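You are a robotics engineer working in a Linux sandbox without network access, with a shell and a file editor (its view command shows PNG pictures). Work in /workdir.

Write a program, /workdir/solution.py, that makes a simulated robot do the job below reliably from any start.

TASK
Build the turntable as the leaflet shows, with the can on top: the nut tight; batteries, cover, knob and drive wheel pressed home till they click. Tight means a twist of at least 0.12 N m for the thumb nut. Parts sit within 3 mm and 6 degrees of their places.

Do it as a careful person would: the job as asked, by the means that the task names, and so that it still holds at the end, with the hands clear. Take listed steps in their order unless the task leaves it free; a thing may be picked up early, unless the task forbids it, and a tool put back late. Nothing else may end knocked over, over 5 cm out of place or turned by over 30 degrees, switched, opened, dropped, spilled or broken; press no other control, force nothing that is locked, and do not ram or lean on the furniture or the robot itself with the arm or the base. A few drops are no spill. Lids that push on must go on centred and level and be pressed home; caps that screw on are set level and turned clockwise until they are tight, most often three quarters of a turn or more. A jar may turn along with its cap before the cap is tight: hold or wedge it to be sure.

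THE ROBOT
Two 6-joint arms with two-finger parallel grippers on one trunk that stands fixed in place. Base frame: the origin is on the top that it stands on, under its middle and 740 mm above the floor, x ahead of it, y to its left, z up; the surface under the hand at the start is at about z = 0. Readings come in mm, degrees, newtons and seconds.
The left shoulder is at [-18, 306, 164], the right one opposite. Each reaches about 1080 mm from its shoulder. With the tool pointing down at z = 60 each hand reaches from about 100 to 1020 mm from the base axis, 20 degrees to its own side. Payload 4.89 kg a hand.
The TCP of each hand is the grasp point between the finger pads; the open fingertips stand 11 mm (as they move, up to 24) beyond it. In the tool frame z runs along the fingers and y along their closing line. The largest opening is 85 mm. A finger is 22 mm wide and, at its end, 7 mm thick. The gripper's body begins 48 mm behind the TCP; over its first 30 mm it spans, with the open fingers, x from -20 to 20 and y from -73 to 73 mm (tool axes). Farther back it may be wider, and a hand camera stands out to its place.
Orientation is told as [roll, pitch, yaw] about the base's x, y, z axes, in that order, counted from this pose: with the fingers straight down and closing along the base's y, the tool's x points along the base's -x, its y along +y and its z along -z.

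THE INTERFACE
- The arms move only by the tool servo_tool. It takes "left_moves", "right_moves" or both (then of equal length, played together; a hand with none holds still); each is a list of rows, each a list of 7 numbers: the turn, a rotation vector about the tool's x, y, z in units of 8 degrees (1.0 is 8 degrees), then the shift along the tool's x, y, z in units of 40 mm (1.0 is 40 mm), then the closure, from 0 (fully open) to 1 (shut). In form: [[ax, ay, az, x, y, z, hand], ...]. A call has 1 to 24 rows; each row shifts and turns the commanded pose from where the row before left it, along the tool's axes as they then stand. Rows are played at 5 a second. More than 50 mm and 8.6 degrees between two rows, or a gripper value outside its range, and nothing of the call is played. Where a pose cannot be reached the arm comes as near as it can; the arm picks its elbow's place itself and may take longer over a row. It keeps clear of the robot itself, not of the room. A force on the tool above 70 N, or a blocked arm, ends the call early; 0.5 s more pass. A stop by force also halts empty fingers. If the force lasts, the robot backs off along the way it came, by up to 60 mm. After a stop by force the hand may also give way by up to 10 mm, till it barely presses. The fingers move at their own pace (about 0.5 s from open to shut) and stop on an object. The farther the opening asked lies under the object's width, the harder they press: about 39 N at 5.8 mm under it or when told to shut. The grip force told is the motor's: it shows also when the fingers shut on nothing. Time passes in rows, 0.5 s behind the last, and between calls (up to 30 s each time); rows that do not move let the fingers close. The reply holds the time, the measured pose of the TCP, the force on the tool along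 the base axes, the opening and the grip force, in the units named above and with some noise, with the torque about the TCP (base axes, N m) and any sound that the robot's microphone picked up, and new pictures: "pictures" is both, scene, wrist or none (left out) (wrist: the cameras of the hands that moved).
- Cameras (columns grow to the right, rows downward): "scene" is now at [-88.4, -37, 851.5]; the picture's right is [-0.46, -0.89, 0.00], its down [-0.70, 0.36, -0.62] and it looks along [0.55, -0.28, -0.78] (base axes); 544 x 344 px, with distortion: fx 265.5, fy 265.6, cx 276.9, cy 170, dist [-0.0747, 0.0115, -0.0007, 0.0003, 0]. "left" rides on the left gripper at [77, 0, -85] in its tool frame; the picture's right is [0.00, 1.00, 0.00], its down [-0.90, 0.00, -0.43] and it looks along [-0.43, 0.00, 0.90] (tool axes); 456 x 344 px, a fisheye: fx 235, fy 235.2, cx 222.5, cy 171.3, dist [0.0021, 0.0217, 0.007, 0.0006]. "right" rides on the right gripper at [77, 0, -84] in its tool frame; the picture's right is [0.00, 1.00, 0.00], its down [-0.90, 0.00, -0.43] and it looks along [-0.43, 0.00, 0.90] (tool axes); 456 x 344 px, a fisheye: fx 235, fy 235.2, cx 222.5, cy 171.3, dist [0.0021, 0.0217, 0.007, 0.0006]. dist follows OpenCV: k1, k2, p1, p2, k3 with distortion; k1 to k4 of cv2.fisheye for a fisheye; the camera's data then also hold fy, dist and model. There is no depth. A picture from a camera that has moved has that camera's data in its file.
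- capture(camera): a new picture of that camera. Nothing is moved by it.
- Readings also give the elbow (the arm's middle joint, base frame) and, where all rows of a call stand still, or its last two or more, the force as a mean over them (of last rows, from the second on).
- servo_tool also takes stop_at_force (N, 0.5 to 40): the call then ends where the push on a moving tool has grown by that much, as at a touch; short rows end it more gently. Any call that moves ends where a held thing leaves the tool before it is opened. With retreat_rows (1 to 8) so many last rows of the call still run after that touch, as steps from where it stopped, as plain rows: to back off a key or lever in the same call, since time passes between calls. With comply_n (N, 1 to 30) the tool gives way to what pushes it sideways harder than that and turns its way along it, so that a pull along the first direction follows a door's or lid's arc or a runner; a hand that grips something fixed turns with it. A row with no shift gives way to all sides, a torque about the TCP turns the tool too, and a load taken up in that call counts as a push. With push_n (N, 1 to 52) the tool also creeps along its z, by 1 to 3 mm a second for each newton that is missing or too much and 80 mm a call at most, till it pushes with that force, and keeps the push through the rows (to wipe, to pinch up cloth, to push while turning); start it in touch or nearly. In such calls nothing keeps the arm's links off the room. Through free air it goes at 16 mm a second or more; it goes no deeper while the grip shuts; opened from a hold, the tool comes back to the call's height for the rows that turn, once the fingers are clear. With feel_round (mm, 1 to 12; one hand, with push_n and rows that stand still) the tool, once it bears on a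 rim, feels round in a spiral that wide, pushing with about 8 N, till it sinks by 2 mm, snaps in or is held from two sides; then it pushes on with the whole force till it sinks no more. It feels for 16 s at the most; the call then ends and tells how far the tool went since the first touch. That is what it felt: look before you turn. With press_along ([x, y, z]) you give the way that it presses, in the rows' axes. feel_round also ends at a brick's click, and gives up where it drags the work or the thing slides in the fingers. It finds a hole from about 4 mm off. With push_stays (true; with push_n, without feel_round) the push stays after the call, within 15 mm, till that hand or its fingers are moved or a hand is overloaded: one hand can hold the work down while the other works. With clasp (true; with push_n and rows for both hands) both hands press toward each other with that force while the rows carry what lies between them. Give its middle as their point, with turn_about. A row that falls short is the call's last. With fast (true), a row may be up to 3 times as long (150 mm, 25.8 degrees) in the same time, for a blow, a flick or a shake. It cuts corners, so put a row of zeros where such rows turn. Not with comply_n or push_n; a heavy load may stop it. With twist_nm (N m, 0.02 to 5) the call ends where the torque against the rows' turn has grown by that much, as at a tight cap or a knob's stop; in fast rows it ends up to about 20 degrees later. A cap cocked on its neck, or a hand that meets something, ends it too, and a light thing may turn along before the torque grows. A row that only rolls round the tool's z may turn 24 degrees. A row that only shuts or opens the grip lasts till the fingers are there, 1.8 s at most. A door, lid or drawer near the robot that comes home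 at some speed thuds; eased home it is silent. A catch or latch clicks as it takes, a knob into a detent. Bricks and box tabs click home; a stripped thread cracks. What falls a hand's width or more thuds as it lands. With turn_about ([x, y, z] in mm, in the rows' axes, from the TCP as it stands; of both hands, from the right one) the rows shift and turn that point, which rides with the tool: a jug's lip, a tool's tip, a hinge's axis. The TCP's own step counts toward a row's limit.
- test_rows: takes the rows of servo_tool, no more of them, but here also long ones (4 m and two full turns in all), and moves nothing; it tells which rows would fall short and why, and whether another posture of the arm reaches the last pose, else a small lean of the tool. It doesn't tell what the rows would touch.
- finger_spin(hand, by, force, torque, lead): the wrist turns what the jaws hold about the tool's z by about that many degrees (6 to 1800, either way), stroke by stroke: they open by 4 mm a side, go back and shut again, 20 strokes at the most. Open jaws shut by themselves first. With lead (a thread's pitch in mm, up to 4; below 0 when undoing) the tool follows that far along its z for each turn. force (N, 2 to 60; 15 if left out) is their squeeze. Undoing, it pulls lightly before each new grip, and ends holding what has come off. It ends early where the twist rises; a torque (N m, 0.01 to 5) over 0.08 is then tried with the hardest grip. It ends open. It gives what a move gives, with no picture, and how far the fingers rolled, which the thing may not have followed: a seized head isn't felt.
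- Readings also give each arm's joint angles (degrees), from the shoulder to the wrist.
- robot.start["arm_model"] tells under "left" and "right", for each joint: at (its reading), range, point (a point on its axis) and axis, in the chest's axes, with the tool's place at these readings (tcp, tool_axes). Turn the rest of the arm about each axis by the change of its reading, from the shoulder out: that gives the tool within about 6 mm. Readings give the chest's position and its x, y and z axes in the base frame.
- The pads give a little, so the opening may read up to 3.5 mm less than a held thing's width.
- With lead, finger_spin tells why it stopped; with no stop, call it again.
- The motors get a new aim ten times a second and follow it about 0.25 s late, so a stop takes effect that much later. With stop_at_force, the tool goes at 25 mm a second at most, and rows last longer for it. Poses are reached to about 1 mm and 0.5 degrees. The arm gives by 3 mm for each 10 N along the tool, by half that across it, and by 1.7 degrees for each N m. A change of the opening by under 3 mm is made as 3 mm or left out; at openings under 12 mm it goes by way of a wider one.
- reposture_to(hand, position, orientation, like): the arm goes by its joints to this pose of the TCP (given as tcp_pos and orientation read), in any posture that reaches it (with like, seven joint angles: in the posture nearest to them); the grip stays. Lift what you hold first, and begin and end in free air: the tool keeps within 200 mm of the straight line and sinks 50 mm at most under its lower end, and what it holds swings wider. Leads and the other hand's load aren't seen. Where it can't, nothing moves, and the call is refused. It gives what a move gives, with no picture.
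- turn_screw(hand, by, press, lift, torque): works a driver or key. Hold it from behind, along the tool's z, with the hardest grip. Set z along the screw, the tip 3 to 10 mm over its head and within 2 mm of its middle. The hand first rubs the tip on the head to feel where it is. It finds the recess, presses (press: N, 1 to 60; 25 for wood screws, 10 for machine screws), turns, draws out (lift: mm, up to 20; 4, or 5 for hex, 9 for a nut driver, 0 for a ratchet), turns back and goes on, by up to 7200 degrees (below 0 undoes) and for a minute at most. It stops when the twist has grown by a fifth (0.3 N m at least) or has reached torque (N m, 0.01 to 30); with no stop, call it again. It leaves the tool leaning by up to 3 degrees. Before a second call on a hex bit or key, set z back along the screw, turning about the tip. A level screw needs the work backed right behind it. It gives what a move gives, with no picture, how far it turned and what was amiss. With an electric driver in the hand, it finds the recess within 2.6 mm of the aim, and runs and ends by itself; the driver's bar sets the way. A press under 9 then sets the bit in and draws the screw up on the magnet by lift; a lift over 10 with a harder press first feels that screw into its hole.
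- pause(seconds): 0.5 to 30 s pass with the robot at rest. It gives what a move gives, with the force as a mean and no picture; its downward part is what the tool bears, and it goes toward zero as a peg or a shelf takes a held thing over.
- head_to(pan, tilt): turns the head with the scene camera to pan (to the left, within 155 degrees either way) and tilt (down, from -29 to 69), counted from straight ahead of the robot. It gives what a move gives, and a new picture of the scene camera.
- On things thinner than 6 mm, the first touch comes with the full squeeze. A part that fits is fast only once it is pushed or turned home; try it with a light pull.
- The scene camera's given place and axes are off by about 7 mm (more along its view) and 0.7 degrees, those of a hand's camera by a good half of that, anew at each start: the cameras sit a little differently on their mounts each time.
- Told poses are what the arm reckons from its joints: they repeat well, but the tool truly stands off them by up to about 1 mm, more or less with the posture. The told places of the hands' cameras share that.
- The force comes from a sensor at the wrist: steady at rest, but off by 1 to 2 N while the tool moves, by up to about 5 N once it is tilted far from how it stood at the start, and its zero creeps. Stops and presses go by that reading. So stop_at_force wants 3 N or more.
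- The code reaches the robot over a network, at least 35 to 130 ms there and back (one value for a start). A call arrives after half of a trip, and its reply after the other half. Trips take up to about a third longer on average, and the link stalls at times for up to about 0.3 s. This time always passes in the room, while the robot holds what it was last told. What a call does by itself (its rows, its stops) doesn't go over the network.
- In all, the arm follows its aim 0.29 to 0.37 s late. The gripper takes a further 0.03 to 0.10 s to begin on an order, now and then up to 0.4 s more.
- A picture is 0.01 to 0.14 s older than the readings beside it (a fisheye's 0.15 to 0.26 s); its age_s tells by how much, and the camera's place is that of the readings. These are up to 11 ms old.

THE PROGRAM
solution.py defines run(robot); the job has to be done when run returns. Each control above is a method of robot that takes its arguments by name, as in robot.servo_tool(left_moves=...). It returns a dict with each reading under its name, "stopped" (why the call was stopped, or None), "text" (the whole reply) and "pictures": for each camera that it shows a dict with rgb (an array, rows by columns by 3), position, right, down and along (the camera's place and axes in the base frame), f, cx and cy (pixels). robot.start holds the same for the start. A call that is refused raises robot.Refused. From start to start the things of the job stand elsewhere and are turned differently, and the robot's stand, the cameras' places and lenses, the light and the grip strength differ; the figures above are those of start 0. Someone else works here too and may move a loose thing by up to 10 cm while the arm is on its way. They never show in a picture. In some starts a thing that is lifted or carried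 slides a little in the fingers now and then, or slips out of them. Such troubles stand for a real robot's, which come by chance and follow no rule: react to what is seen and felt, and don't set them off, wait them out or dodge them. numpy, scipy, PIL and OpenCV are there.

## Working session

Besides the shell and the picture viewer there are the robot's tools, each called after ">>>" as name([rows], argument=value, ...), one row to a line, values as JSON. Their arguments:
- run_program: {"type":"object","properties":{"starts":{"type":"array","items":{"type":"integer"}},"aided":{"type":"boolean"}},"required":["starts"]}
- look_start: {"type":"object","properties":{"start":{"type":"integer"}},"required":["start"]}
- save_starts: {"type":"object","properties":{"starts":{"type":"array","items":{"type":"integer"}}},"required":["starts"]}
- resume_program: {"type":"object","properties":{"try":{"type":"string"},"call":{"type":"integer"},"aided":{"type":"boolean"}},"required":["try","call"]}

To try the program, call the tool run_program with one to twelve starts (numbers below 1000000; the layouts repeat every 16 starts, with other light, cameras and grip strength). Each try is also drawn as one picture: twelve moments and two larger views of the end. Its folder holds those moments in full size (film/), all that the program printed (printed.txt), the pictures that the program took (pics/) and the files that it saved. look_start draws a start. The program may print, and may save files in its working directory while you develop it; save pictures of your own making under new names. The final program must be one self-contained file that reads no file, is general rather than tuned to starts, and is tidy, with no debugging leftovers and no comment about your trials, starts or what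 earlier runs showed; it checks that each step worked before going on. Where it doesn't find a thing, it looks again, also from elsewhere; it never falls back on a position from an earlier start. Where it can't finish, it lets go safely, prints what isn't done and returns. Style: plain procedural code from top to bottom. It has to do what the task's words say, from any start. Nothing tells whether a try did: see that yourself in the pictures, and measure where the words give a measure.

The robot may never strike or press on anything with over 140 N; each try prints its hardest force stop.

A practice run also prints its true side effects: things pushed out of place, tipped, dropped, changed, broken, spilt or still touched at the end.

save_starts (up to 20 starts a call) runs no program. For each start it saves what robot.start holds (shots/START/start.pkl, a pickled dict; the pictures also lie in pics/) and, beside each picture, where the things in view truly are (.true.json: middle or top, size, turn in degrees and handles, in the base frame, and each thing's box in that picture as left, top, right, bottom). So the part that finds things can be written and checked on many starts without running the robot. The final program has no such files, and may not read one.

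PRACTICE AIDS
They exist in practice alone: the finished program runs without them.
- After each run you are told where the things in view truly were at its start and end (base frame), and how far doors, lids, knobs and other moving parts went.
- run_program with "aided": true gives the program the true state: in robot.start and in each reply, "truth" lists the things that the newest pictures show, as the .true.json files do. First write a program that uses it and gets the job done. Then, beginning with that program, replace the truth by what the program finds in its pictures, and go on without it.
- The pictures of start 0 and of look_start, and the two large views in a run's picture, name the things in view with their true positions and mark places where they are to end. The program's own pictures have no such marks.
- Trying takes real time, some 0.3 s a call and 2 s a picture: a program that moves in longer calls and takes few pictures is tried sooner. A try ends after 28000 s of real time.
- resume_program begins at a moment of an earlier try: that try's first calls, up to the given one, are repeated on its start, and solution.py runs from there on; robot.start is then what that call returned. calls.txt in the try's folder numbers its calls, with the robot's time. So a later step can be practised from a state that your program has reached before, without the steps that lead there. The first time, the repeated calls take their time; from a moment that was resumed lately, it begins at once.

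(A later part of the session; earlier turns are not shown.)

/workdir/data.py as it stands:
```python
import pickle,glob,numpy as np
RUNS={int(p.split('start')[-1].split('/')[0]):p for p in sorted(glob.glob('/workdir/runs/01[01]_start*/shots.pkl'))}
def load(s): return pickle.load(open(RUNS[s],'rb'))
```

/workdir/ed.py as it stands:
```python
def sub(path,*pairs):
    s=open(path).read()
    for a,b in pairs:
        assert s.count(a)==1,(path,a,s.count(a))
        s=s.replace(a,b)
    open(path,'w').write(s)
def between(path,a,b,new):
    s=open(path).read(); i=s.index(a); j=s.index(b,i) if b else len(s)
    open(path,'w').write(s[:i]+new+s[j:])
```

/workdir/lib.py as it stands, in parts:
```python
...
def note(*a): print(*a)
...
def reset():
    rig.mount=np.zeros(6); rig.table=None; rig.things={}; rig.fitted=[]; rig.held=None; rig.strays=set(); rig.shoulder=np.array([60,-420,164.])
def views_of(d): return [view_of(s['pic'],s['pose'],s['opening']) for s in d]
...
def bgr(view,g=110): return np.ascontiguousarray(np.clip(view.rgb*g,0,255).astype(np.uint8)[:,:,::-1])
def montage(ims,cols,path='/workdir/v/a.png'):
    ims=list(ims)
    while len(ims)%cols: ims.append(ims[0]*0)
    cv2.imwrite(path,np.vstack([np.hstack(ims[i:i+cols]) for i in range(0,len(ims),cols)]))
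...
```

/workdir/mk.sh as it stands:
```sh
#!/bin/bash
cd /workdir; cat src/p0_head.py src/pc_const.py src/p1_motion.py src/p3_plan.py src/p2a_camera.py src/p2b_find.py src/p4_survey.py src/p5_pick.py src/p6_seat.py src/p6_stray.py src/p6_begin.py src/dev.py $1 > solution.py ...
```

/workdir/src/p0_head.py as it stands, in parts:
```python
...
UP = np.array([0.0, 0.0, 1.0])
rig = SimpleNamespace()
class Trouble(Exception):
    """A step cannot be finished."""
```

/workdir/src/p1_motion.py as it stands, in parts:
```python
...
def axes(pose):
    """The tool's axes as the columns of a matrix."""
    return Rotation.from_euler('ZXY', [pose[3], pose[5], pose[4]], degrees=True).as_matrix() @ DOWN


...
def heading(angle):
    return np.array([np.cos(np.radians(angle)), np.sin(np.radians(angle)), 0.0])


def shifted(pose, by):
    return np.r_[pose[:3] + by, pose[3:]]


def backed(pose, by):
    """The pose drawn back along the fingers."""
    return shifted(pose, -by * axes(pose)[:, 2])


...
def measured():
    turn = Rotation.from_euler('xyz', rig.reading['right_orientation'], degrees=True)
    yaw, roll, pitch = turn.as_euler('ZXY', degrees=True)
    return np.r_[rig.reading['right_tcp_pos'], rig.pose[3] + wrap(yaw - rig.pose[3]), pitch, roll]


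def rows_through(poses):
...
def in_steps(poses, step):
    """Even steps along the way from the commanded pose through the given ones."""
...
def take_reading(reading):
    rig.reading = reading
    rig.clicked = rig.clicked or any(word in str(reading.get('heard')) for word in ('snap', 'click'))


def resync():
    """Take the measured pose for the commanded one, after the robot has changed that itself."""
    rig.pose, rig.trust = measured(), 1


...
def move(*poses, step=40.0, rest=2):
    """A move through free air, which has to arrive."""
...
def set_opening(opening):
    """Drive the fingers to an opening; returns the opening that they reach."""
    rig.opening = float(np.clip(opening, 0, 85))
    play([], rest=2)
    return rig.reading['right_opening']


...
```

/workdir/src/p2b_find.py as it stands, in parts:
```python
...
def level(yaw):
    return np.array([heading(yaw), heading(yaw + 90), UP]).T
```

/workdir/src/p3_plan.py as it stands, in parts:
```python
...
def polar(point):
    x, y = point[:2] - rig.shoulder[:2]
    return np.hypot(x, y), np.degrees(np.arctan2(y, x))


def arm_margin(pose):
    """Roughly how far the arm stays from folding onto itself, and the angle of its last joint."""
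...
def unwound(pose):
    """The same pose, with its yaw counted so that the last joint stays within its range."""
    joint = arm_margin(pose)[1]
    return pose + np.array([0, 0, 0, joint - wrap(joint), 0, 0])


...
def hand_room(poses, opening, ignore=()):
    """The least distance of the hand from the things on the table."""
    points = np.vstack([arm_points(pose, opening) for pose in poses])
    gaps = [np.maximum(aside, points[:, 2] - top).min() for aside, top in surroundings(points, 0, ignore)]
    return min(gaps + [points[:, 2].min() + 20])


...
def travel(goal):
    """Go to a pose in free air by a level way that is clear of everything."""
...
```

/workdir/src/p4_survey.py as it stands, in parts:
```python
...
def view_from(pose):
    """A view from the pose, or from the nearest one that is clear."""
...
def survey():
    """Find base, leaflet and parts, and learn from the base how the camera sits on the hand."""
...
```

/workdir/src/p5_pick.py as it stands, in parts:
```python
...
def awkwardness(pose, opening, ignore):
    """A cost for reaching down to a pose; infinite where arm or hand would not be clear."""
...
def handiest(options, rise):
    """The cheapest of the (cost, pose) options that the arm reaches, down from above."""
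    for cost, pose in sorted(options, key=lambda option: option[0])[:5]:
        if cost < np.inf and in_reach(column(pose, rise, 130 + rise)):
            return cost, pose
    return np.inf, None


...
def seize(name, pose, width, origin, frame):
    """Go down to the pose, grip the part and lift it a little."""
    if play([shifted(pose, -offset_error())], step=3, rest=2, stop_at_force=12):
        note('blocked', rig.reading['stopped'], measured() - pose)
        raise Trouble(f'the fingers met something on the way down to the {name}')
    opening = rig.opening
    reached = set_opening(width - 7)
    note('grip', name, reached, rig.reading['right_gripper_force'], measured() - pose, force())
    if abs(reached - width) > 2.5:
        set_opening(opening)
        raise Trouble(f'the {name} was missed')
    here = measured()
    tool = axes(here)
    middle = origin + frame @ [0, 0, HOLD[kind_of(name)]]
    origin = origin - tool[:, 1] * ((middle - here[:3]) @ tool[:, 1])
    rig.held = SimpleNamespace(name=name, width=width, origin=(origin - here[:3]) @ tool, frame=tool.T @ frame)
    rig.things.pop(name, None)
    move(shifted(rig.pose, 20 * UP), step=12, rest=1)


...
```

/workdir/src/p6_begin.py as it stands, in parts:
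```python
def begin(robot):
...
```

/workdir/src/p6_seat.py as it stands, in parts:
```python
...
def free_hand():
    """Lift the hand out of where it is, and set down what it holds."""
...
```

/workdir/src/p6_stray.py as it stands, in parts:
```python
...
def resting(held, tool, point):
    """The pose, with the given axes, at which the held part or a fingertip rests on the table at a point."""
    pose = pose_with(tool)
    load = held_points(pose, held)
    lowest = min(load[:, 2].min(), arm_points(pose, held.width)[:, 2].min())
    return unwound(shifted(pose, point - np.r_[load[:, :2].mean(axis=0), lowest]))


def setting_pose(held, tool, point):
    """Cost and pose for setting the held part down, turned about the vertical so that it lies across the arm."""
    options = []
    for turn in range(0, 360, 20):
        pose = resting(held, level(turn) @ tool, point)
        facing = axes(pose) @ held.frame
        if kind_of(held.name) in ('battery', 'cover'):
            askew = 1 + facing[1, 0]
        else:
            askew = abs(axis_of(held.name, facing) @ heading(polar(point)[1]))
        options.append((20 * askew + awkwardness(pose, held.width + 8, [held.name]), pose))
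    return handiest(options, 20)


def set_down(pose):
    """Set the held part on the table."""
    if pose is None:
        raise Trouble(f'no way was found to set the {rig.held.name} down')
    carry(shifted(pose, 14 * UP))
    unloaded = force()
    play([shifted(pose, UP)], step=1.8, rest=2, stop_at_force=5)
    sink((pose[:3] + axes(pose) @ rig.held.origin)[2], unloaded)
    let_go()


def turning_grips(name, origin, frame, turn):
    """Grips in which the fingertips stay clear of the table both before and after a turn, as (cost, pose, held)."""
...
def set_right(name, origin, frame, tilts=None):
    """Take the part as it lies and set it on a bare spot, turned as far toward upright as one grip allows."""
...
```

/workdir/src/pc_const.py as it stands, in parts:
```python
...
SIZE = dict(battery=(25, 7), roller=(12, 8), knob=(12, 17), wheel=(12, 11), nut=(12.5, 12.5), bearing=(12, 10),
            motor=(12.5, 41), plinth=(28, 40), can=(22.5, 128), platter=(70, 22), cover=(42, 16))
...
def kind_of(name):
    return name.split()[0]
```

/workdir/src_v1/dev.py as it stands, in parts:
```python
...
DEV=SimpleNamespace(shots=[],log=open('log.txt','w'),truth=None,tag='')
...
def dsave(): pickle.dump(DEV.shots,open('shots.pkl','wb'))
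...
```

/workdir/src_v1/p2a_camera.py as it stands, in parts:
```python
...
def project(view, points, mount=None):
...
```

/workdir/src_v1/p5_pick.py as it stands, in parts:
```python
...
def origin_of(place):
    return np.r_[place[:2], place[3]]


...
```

```bash
cd /workdir; cat > t15.py <<'E'
from lib import *
import lib
reset()
d=pickle.load(open('runs/019_start0/shots.pkl','rb'))
rig.mount=d[20]['mount']; rig.things=dict(d[11]['things']); rig.views=views_of(d[:5])
print(rig.things)
name='wheel'; o=np.array([325.04,-715.94,12.]); ax=np.array([-0.87,-0.5,0]); ax/=np.linalg.norm(ax)
f=Rotation.align_vectors([ax],[UP])[0].as_matrix()
turn=Rotation.align_vectors([UP],[ax])[0].as_matrix()
for cost,pose,held in turning_grips(name,o,f,turn):
    print(round(cost,1),pose,held.width,np.round(arm_margin(pose)),round(hand_room([backed(pose,b) for b in (0,20,45,80)],held.width+8,[name]),1))
E
python t15.py
```

```text
{'base': array([ 306.04, -492.86,  -96.55]), 'leaflet': array([ 458., -528.,  -94.]), 'can': array([ 476., -820.,    0.,    0.]), 'plinth': array([ 394., -744.,    0.,    0.]), 'platter': array([ 382., -208.,    0.,    0.]), 'cover': array([ 366., -856., -105.,    0.]), 'battery 1': array([ 180. , -182. ,  -90. ,   15.3]), 'battery 2': array([ 184. , -270. ,  -90. ,   15.3]), 'knob': array([ 254., -732.,    0.,    0.]), 'wheel': array([ 264., -784.,    0.,    0.]), 'nut': array([ 246., -680.,    0.,    0.]), 'motor': array([ 148., -560.,    0.,    0.]), 'roller 1': array([ 246., -200., -105.,   16.]), 'roller 2': array([ 244., -156., -105.,   16.]), 'roller 3': array([ 250., -288., -105.,   16.]), 'roller 4': array([ 246., -244., -105.,   16.]), 'bearing': array([ 160., -702.,    0.,    0.])}
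21.1 [ 305.25 -727.32   26.54   29.89  -50.      0.  ] 24 [ 159. -126.] 14.7
19.8 [ 306.4  -726.65   28.     29.89  -45.      0.  ] 24 [ 151. -124.] 16.5
19.2 [ 304.56 -727.71   25.88   29.89  -45.      0.  ] 24 [ 151. -124.] 14.4
23.6 [ 307.11 -726.25   30.1    29.89  -40.      0.  ] 24 [ 145. -122.] 20.1
20.1 [ 306.23 -726.75   26.64   29.89  -40.      0.  ] 24 [ 144. -122.] 17.0
20.1 [ 306.23 -726.75   26.64 -150.11   40.      0.  ] 24 [144.  58.] 17.0
23.6 [ 307.11 -726.25   30.1  -150.11   40.      0.  ] 24 [145.  58.] 20.1
19.2 [ 304.56 -727.71   25.88 -150.11   45.      0.  ] 24 [151.  56.] 14.4
19.8 [ 306.4  -726.65   28.   -150.11   45.      0.  ] 24 [151.  56.] 16.5
21.1 [ 305.25 -727.32   26.54 -150.11   50.      0.  ] 24 [159.  54.] 14.7
```

```bash
cd /workdir; python - <<'E'
from ed import *
between('src/p6_stray.py','def setting_pose','def set_down','''def setting_pose(held, tool, point):
    """Cost and pose for setting the held part down, with room for the hand to come again from the other side."""
    options = []
    for turn in range(0, 360, 20):
        pose = resting(held, level(turn) @ tool, point)
        others = [resting(held, level(turn + 180) @ tool * flip, point) for flip in ([1, 1, 1], [-1, -1, 1])]
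        cost, *again = (awkwardness(other, held.width + 8, [held.name]) for other in [pose] + others)
        if kind_of(held.name) in ('battery', 'cover'):
            cost += 40 * (1 + (axes(pose) @ held.frame)[1, 0])
        options.append((cost + min(*again, 40), pose))
    return handiest(options, 20)


''')
sub('src/p5_pick.py',("""        note('blocked', rig.reading['stopped'], measured() - pose)
        raise Trouble(f'the fingers met something on the way down to the {name}')
""","""        note('blocked', rig.reading['stopped'], measured() - pose)
        if np.linalg.norm((measured() - pose)[:3]) > 3:
            raise Trouble(f'the fingers met something on the way down to the {name}')
        move(backed(measured(), 1.5))
"""))
E
python t14.py 2>&1 | grep -v "grip" | head -70
cat > exp/d6.py <<'E'
def views_round(point, height):
    views=[]
    for side in (-135,-45,45,135):
        yaw=polar(point)[1]+side
        views.append(view_from(np.r_[point[:2]-25*heading(yaw)[:2],height+35,yaw,0,0]))
    return views
TN={'knob':'speed knob','wheel':'drive wheel','nut':'thumb nut','bearing':'ball bearing','motor':'motor','plinth':'plinth','can':'display can','platter':'platter','cover':'battery cover'}
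def true_centre(name):
    for t in DEV.truth or []:
        if t['name']==TN[name]: return np.array(t['centre'])
def run(robot):
    begin(robot)
    try:
        survey()
        key=round(robot.start['right_tcp_pos'][0])
        names=[['knob','motor','can'],['wheel','plinth'],['nut','wheel','motor']][int(open('/workdir/which.txt').read())] if 0 else None
        k=int(abs(rig.things['base'][0]*7+rig.things['base'][1]*3)//1)
        b=rig.things['base']
        names=['knob','motor','can'] if abs(b[0]-306)<3 else ['nut','wheel','plinth']
        travel(unwound(np.array([330.,-420,200,0,0,0])))
        r=robot.servo_tool(right_moves=rows_through(in_steps([shifted(rig.pose,np.array([-140,0,0]))],20))); take_reading(r); note(r['text'][:900], list(r.keys())); resync()
        move(np.array([330.,-420,200,*rig.pose[3:]]))
        for name in names:
            DEV.tag=name+' 0'
            r,h=SIZE[name]
            views_round(origin_of(rig.things[name]),max(h,2*r))
            c=true_centre(name)
            o,f=np.r_[c[:2],0],level(0)
            for tl in ([90],[180]) if name not in ('motor','can') else ([90],):
                try:
                    o,f=set_right(name,o,f,tl)
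                except Trouble as e:
                    note('TROUBLE',e); print(e); free_hand(); break
                DEV.tag=name+' %d'%tl[0]
                mid=o+f[:,2]*h/2
                rig.things[name]=np.r_[mid[:2],0,0]
                set_opening(85)
                views_round(mid,max(h,2*r) if name!='can' else 60)
                c=true_centre(name)
                note('POSE',name,o,f[:,2],'mid',mid,'true',c)
                if c is not None: o=o+c-mid
    except Trouble as e: print('FAILED',e,rig.pose); note('FAILED',e)
    finally: dsave()
E
./mk.sh exp/d6.py
```

```text
set right knob 0 90 312
knob [ 312.86 -726.13   12.65] [0.64 0.77 0.  ] 1.9
set right knob 90 180 16
knob [ 318.  -720.    18.4] [-0.  0. -1.] 0.2
set right knob 180 90 288
knob [ 310.   -720.     13.99] [1. 0. 0.] 1.9
set right knob 90 0 18
knob [ 318.   -720.      2.87] [ 0. -0.  1.] 0.2
set right wheel 0 90 120
wheel [ 320.78 -712.36   12.73] [-0.34 -0.94  0.  ] 1.5
set right wheel 90 180 12
wheel [ 318.   -720.     13.99] [ 0.  0. -1.] 0.2
set right wheel 180 90 120
wheel [ 316.59 -728.     12.73] [0.17 0.98 0.  ] 1.5
set right wheel 90 0 12
wheel [ 318.   -720.      1.91] [ 0. -0.  1.] 0.2
set right nut 0 90 120
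nut [ 320.05 -714.36   13.44] [-0.34 -0.94  0.  ] 1.5
set right nut 90 180 16
nut [ 318.   -720.     14.49] [ 0.  0. -1.] 0.2
set right nut 180 90 120
nut [ 315.95 -725.64   13.44] [ 0.34  0.94 -0.  ] 1.5
set right nut 90 0 16
nut [ 318.   -720.      2.49] [ 0. -0.  1.] 0.2
set right bearing 0 90 0
no way was found to take the bearing as it lies 1.1712775230407715
set right motor 0 90 984
motor [ 325.52 -699.33   12.25] [-0.34 -0.94  0.  ] 2.5
set right motor 90 180 32
motor [ 318. -720.   32.] [-0. -0. -1.] 0.3
set right motor 180 90 984
motor [ 310.48 -740.67   12.24] [ 0.34  0.94 -0.  ] 3.2
set right motor 90 0 32
motor [ 318. -720.    0.] [ 0. -0.  1.] 0.3
set right plinth 0 90 1512
plinth [ 154.16 -802.13   27.51] [0.94 0.34 0.  ] 4.7
set right plinth 90 180 42
plinth [ 182.  -792.    39.5] [-0. -0. -1.] 0.3
set right plinth 180 90 1512
plinth [ 201.04 -769.31   27.64] [-0.64 -0.77  0.  ] 4.0
set right plinth 90 0 42
plinth [ 182. -792.    0.] [ 0. -0.  1.] 0.3
set right can 0 90 1464
can [ 196.5  -946.23   22.31] [-0.17  0.98  0.  ] 4.5
set right can 90 180 42
can [ 182. -864.  125.] [ 0. -0. -1.] 0.3
set right can 180 90 1464
can [ 182.   -780.5    22.48] [ 0. -1.  0.] 4.6
set right can 90 0 42
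can [ 182. -864.    0.] [0. 0. 1.] 0.3
set right cover 0 0 1992
cover [ 174. -808.    0.] [ 0.09 -1.    0.  ] [0. 0. 1.]
set right platter 0 0 30240
platter [ 158. -840.    0.] [-0.17 -0.98  0.  ] [0. 0. 1.]
set right battery 1 90 90 380
battery 1 [ 182.  -784.     6.6] [ 0.34 -0.94  0.  ] [-0.  0.  1.]
set right roller 1 90 90 420
roller 1 [ 318.  -720.     7.4] [-0.71  0.71  0.  ] [ 0. -0.  1.]
```

>>> run_program(starts=[0,13], aided=true)

```text
start 0: the program ran to its end; ended at 317 s after 159 calls; force stops 0; side effects: none; picture: runs/022_start0/film.png
truly, at the start (base frame, mm): turntable base middle [306.0, -493.0, 40.0], turned -97.0 degrees; motor middle [148.0, -558.0, 21.0], turned 168.0 degrees; roller middle [243.0, -156.0, 16.0], turned -88.0 degrees; roller middle [245.0, -200.0, 16.0], turned -88.0 degrees; roller middle [247.0, -244.0, 16.0], turned -88.0 degrees; roller middle [249.0, -288.0, 16.0], turned -88.0 degrees; ball bearing middle [160.0, -702.0, 5.0], turned -169.0 degrees; platter middle [381.0, -208.0, 11.0], turned 172.0 degrees; plinth middle [395.0, -743.0, 20.0], turned -176.0 degrees; display can middle [480.0, -824.0, 64.0], turned -102.0 degrees; battery middle [180.0, -181.0, 15.0], turned -88.0 degrees; battery middle [184.0, -269.0, 15.0], turned -88.0 degrees; battery cover middle [367.0, -855.0, 8.0], turned -107.0 degrees; speed knob middle [254.0, -732.0, 9.0], turned -180.0 degrees; drive wheel middle [264.0, -783.0, 6.0], turned -153.0 degrees; thumb nut middle [247.0, -680.0, 6.0], turned 164.0 degrees
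truly, at the end (base frame, mm): turntable base middle [306.0, -493.0, 40.0], turned -97.0 degrees; motor middle [315.0, -720.0, 12.0], turned 140.0 degrees; roller middle [243.0, -156.0, 16.0], turned -88.0 degrees; roller middle [245.0, -200.0, 16.0], turned -88.0 degrees; roller middle [247.0, -244.0, 16.0], turned -88.0 degrees; roller middle [249.0, -288.0, 16.0], turned -88.0 degrees; ball bearing middle [160.0, -702.0, 5.0], turned -169.0 degrees; platter middle [381.0, -208.0, 11.0], turned 172.0 degrees; plinth middle [400.0, -746.0, 20.0], turned -176.0 degrees; display can middle [179.0, -884.0, 23.0], turned 170.0 degrees; battery middle [180.0, -181.0, 15.0], turned -88.0 degrees; battery middle [184.0, -269.0, 15.0], turned -88.0 degrees; battery cover middle [367.0, -855.0, 8.0], turned -107.0 degrees; speed knob middle [189.0, -769.0, 9.0], turned -81.0 degrees; drive wheel middle [264.0, -783.0, 6.0], turned -153.0 degrees; thumb nut middle [247.0, -680.0, 6.0], turned 164.0 degrees

start 13: the program ran to its end; ended at 405 s after 197 calls; force stops 0; side effects: none; picture: runs/022_start13/film.png
truly, at the start (base frame, mm): turntable base middle [356.0, -498.0, 40.0], turned -97.0 degrees; motor middle [164.0, -655.0, 21.0], turned 180.0 degrees; roller middle [267.0, -171.0, 16.0], turned -111.0 degrees; roller middle [251.0, -212.0, 16.0], turned -111.0 degrees; roller middle [236.0, -253.0, 16.0], turned -111.0 degrees; roller middle [220.0, -294.0, 16.0], turned -111.0 degrees; ball bearing middle [162.0, -747.0, 5.0], turned -141.0 degrees; platter middle [386.0, -251.0, 11.0], turned 180.0 degrees; plinth middle [424.0, -716.0, 20.0], turned -169.0 degrees; display can middle [440.0, -822.0, 64.0], turned -92.0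 degrees; battery middle [199.0, -169.0, 15.0], turned -111.0 degrees; battery middle [168.0, -251.0, 15.0], turned -111.0 degrees; battery cover middle [318.0, -854.0, 8.0], turned -76.0 degrees; speed knob middle [285.0, -771.0, 9.0], turned 165.0 degrees; drive wheel middle [231.0, -693.0, 6.0], turned -164.0 degrees; thumb nut middle [295.0, -686.0, 6.0], turned 167.0 degrees
truly, at the end (base frame, mm): turntable base middle [356.0, -498.0, 40.0], turned -97.0 degrees; motor middle [164.0, -655.0, 21.0], turned 180.0 degrees; roller middle [267.0, -171.0, 16.0], turned -111.0 degrees; roller middle [251.0, -212.0, 16.0], turned -111.0 degrees; roller middle [236.0, -253.0, 16.0], turned -111.0 degrees; roller middle [220.0, -294.0, 16.0], turned -111.0 degrees; ball bearing middle [162.0, -747.0, 5.0], turned -141.0 degrees; platter middle [386.0, -251.0, 11.0], turned 180.0 degrees; plinth middle [527.0, -775.0, 28.0], turned -111.0 degrees; display can middle [440.0, -822.0, 64.0], turned -92.0 degrees; battery middle [199.0, -169.0, 15.0], turned -111.0 degrees; battery middle [168.0, -251.0, 15.0], turned -111.0 degrees; battery cover middle [318.0, -854.0, 8.0], turned -76.0 degrees; speed knob middle [349.0, -704.0, 9.0], turned 169.0 degrees; drive wheel middle [231.0, -705.0, 6.0], turned -84.0 degrees; thumb nut middle [295.0, -713.0, 6.0], turned -19.0 degrees
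the arm was stopped (stopped in row 16 (right hand): the arm was blocked; the commanded pose is now the measured one)
```

```bash
cd /workdir; for s in 0 13; do echo == $s; grep -v "^\[[0-9]*\] base\|survey" runs/022_start$s/log.txt | cut -c1-420; done
```

```text
== 0
[11] calibrate 0.9 [ 306.2 -492.9  -96.9]
[11] time: 58.5
left_tcp_pos: [379.9, 259.3, 369.8]
left_orientation: [0.0, 0.0, 0.0]
left_ft_force: [-0.2, 0.5, 0.5]
left_torque: [-0.08, -0.04, 0.0]
left_opening: 85.1
left_gripper_force: 0.1
left_joint angles: [4.7, -21.6, 0.0, 103.9, 82.3, 90.0, 4.7]
left_elbow: [-96.0, 426.0, 559.0]
right_tcp_pos: [263.2, -420.0, 199.4]
right_orientation: [0.1, -0.2, -0.2]
right_ft_force: [0.8, 0.1, -0.2]
right_torque: [-0.01, 0.1, 0.01]
right_opening: 85.1
right_gripper_force: 0.1
right_joint angles: [-41.5, -53.1, 0.0, 139.9, 86.9, 89.8, -41.3]
right_elbow: [-189.9, -189.0, 419.0]
right hand out of reach, approached as far as the arm can: row 4 (row 4: the arm would meet the robot's body; short by 3.0 mm and 0.0 degrees)
right joints allow a turn about the tool's z of: [210.0, -130.0]
chest position: [-0.0, 0.1, 164.0]
chest axes: [[1.0, 0.0, 0.0], [0.0, 1.0, 0.0], [0.0, 0.0, 1.0]]
head pan, tilt: [-27 ['stopped', 'text', 'time', 'left_tcp_pos', 'left_orientation', 'left_ft_force', 'left_torque', 'left_opening', 'left_gripper_force', 'left_joint angles', 'left_elbow', 'right_tcp_pos', 'right_orientation', 'right_ft_force', 'right_torque', 'right_opening', 'right_gripper_force', 'right_joint angles', 'right_elbow', 'right hand out of reach, approached as far as the arm can', "right joints allow 
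[15] set right knob 0 90 312
[15]   grip 17.9 [ 254.  -743.    26.2  -90.    40.     0. ] [ 172.1 -771.2   23.6   10.   -50.     0. ] [-8.5 -0.  27.1] 24
[15] grip knob 24.1 37.8 [ 0.3  0.2  0.5 -0.1  0.1 -0.2] [-0.4 -1.2 -1.4]
[15] carry 14 [21.9 24.  25.6 26.8 27.4 27.6 27.6 27.6 27.2 26.3 25.  23.1 20.9 18.2] 61.78015564159901
[15]   sunk [196.9 -25.9 -20.8] [0.5 0.9 7.8]
[19] POSE knob [ 197.9 -766.6   12.7] [-1.  -0.2  0. ] mid [ 189.5 -768.1   12.7] true [ 191. -768.   12.]
[19] set right knob 90 180 16
[19]   grip 16.4 [ 205.4 -765.5   26.6   10.    45.     0. ] [ 175.6 -770.5   24.5   10.   -45.     0. ] [-6.  -0.  14.6] 24
[19] grip knob 24.1 37.9 [ 0.4 -0.2  0.   0.2  0.   0. ] [1.9 1.  1.5]
[19] carry 13 [34.2 36.4 38.  39.2 39.7 39.7 39.7 39.6 39.  37.7 35.9 33.6 30.8] 120.25829968163919
[19]   sunk [199.9 -34.5 -15.6] [1.  1.6 8. ]
[23] POSE knob [ 190.  -768.    18.4] [ 0.  0. -1.] mid [ 190.  -768.     9.9] true [ 189. -769.    9.]
[27] set right motor 0 90 984
[27]   grip 14.4 [ 148.  -571.8   25.6  -90.    45.     0. ] [ 320.3 -717.2   26.1 -130.   -45.     0. ] [-8.3 -0.  27.9] 25
[27] grip motor 24.8 38.0 [ 1.2  0.3  0.4  0.1  0.2 -0.1] [-1.1 -1.7 -1.1]
[27] carry 21 [20.1 45.5 48.  49.8 49.8 31.2 31.1 30.1 25.8 23.1 19.7] 48.29187223822905
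[27]   sunk [237.8 -29.1  -1.1] [-1.2 -0.3  6.3]
[31] POSE motor [ 303.9 -736.9   12.3] [ 0.6  0.8 -0. ] mid [ 317.  -721.1   12.2] true [ 315. -720.   12.]
[35] set right can 0 90 1464
[35]   grip 8.8 [ 482.8 -828.8   85.5  -60.    45.    -0. ] [ 182.4 -862.    27.8 -100.   -45.     0. ] [-56.6   0.   64.4] 45
[35] grip can 44.8 38.1 [ 0.7 -1.1  1.  -0.1  0.   0.1] [ 0.6 -1.1 -0.3]
[35] carry 24 [42.3 50.6 51.3 51.3 50.2 47.5 43.1 37.2 29.9 21.2 11.4  1.7] 57.14062060533422
[35]   sunk [522.3 -83.  -66.9] [ 0.1 -0.2  7.2]
[39] POSE can [ 167.5 -946.2   22.3] [ 0.2  1.  -0. ] mid [ 178.6 -883.2   22.3] true [ 179. -884.   23.]
== 13
[11] calibrate 0.89 [ 355.9 -498.1  -97.1]
[11] time: 61.0
left_tcp_pos: [380.4, 259.3, 369.8]
left_orientation: [0.0, 0.0, 0.1]
left_ft_force: [-0.5, -0.6, 0.3]
left_torque: [0.09, -0.07, 0.0]
left_opening: 85.1
left_gripper_force: 0.1
left_joint angles: [4.6, -21.6, 0.0, 103.8, 82.3, 90.0, 4.7]
left_elbow: [-96.0, 425.9, 558.8]
right_tcp_pos: [264.0, -419.8, 199.6]
right_orientation: [0.2, 0.0, 0.2]
right_ft_force: [0.3, -0.5, -0.8]
right_torque: [0.13, 0.04, 0.0]
right_opening: 85.1
right_gripper_force: 0.1
right_joint angles: [-41.2, -52.6, 0.0, 139.7, 86.9, 89.9, -41.4]
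right_elbow: [-189.9, -192.1, 422.2]
right hand out of reach, approached as far as the arm can: row 4 (row 4: the arm would meet the robot's body; short by 3.0 mm and 0.0 degrees)
right joints allow a turn about the tool's z of: [210.0, -130.0]
chest position: [0.0, -0.1, 164.1]
chest axes: [[1.0, 0.0, 0.0], [0.0, 1.0, 0.0], [0.0, 0.0, 1.0]]
head pan, tilt: [-52.1 ['stopped', 'text', 'time', 'left_tcp_pos', 'left_orientation', 'left_ft_force', 'left_torque', 'left_opening', 'left_gripper_force', 'left_joint angles', 'left_elbow', 'right_tcp_pos', 'right_orientation', 'right_ft_force', 'right_torque', 'right_opening', 'right_gripper_force', 'right_joint angles', 'right_elbow', 'right hand out of reach, approached as far as the arm can', "right joints allo
[15] set right nut 0 90 120
[15]   grip 19.3 [ 295.  -697.    25.5  -90.    45.     0. ] [ 287.3 -730.3   24.5   70.   -45.     0. ] [-10.2  -0.   25.8] 25
[15] grip nut 24.9 17.6 [ 0.2 -0.4 -0.1 -0.1  0.3  0.1] [ 0.6 -1.3  0.2]
[15] carry 22 [21.2 24.1 26.3 27.8 28.6 28.6 28.5 27.7 26.2 23.9 20.9] 109.23355328989948
[15]   sunk [269.4 -33.5 -58.7] [-1.7  0.   7.9]
[19] POSE nut [ 296.1 -706.4   13.4] [-0.3 -0.9  0. ] mid [ 293.9 -712.2   13.4] true [ 292. -711.   12.]
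[19] set right nut 90 180 16
[19]   grip 24.0 [ 297.6 -695.6   26.6   70.    40.     0. ] [ 289.  -725.7   23.6   70.   -50.     0. ] [-1.6 -0.  17.7] 25
[19] grip nut 24.9 18.3 [ 0.1 -0.  -0.1  0.   0.  -0.2] [-0.5  0.2  0.8]
[19] carry 13 [31.6 33.8 35.4 36.5 37.  37.  37.  36.8 36.1 34.9 33.  30.7 27.8] 44.53113464273727
[19]   sunk [275.4 -35.1 -58.7] [-0.3 -1.3  8. ]
[23] POSE nut [ 294.  -712.    13.4] [-0.  0. -1.] mid [ 294.  -712.     7.2] true [ 295. -713.    6.]
[27] set right wheel 0 90 120
[27]   grip 21.3 [ 225.1 -703.2   25.7 -120.    45.     0. ] [ 216.5 -715.3   24.5   40.   -45.    -0. ] [-9.9 -0.  26.5] 24
[27] grip wheel 23.5 18.6 [ 0.5 -0.7  0.5 -0.1  0.1  0.1] [-0.4 -1.9  0.4]
[27] carry 22 [20.8 23.8 26.  27.5 28.2 28.3 28.2 27.3 25.7 23.3 20.3] 47.50427355625317
[27]   sunk [ 208.7 -149.1  -34. ] [1.2 1.3 7.5]
[31] POSE wheel [ 236.2 -698.8   12.7] [-0.8 -0.6  0. ] mid [ 232.  -702.3   12.7] true [ 235. -704.   12.]
[31] set right wheel 90 180 10
[31]   grip 26.2 [ 247.3 -693.7   28.    40.    45.     0. ] [ 217.7 -714.3   24.5   40.   -45.     0. ] [-3.9 -0.  18.7] 24
[31] grip wheel 24.0 17.9 [ 0.4 -1.   0.2  0.2  0.   0. ] [0.1 0.2 0.6]
[31] carry 13 [31.6 33.5 34.8 35.6 35.7 35.7 35.7 35.3 34.3 32.8 30.7 28.1 27. ] 76.58348765410034
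[31]   sunk [ 215.2 -154.5  -32.1] [0.7 1.  8.4]
[35] POSE wheel [ 230. -704.   14.] [-0. -0. -1.] mid [ 230.  -704.     8.5] true [ 231. -705.    6.]
[39] set right plinth 0 90 1512
[39]   grip 12.6 [ 419.9 -717.1   24.2 -165.    45.     0. ] [ 531.5 -752.8   31.8  -20.   -45.   -15. ] [-14.1   0.   20.1] 56
[39] grip plinth 55.2 17.9 [-0.2 -0.6  0.3 -0.   0.   0.2] [-0.6 -1.1  0.6]
[39] carry 20 [53.9 61.9 61.9 59.6 61.3 61.7 52.1 39.4 37.7 35.1] 129.5261845931953
[39]   sunk [293.5 229.1 -29.3] [-0.9 -0.1  5.5]
[43] POSE plinth [ 553.8 -762.1   27.8] [-0.9  0.3  0. ] mid [ 535.  -755.3   27.8] true [ 527. -775.   28.]
[43] set right plinth 90 180 42
[43]   grip 9.2 [ 531.  -776.4   32.2  -20.    45.     0. ] [ 523.9 -748.4   23.7  -60.   -45.     0. ] [-14.1   0.   -8.2] 56
[43] STOPPED stopped in row 16 (right hand): the arm was blocked; the commanded pose is now the measured one
[43] TROUBLE the arm was stopped (stopped in row 16 (right hand): the arm was blocked; the commanded pose is now the measured one)
```

```bash
cd /workdir; cat > t16.py <<'E'
from lib import *
import sys
ims=[]
for run in sys.argv[1:]:
    reset()
    d=pickle.load(open('runs/%s/shots.pkl'%run,'rb'))
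    V=views_of(d)
    inv={v:k for k,v in TN.items()}
    for s,v in list(zip(d,V))[11:]:
        rig.mount=s['mount']; name=s['tag'].split()[0]
        t=[t for t in s['truth'] if t['name']==inv[name]]
        if not t: continue
        c=project(v,np.array(t[0]['centre'],float)); h=32 if name not in('plinth','can') else 60 if name=='plinth' else 110
        im=cv2.getRectSubPix(bgr(v),(2*h,2*h),tuple(map(float,c))); im=cv2.resize(im,(160,160),interpolation=cv2.INTER_CUBIC)
        cv2.putText(im,s['tag'],(2,12),0,0.45,(0,255,255),1); ims.append(im)
montage(ims,8)
E
python t16.py 022_start0 022_start13
```

```text
(no output)
```

View /workdir/v/a.png

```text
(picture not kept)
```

View /workdir/runs/022_start13/film.png

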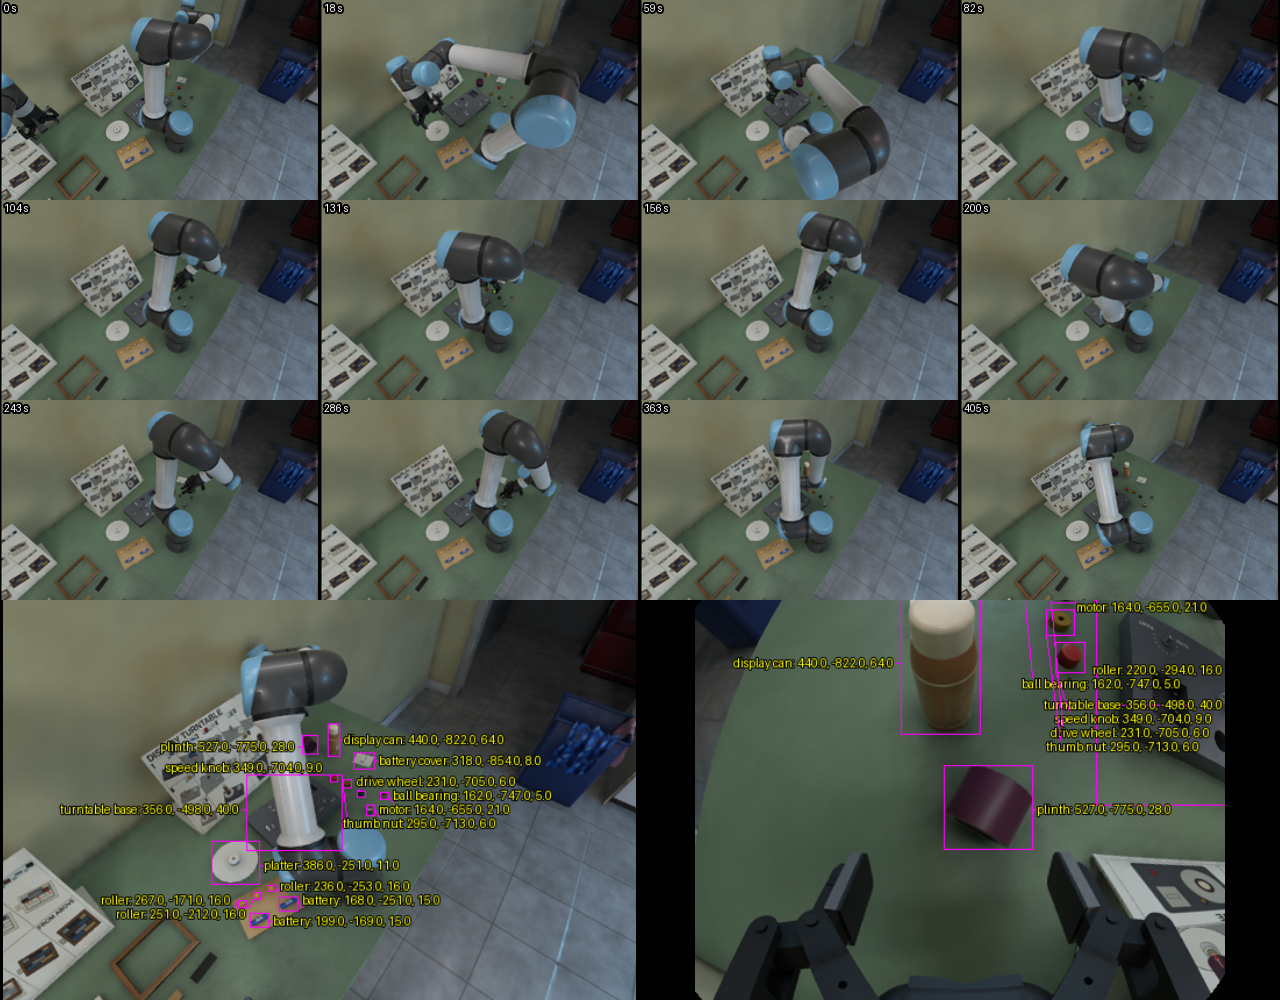

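```bash
cd /workdir; cat > t17.py <<'E'
from lib import *
import sys
ims=[]
for run in sys.argv[1:]:
    reset()
    d=pickle.load(open('runs/%s/shots.pkl'%run,'rb'))
    V=views_of(d)
    for name in ['battery 1','battery 2','roller 1','bearing','cover','platter']:
        k=[i for i,s in enumerate(d) if s['tag']==name][:2]
        for i in k[1:]:
            s,v=d[i],V[i]; rig.mount=s['mount']
            c=project(v,origin_of(s['things'][name])+5*UP); h=dict(platter=150,cover=100).get(name,60 if 'batt' in name else 40)
            im=cv2.getRectSubPix(bgr(v),(2*h,2*h),tuple(map(float,c))); im=cv2.resize(im,(200,200),interpolation=cv2.INTER_CUBIC)
            cv2.putText(im,s['tag'],(2,12),0,0.45,(0,255,255),1); ims.append(im)
montage(ims,6)
E
python t17.py 021_start11 021_start13 019_start0
```

```text
(no output)
```

View /workdir/v/a.png

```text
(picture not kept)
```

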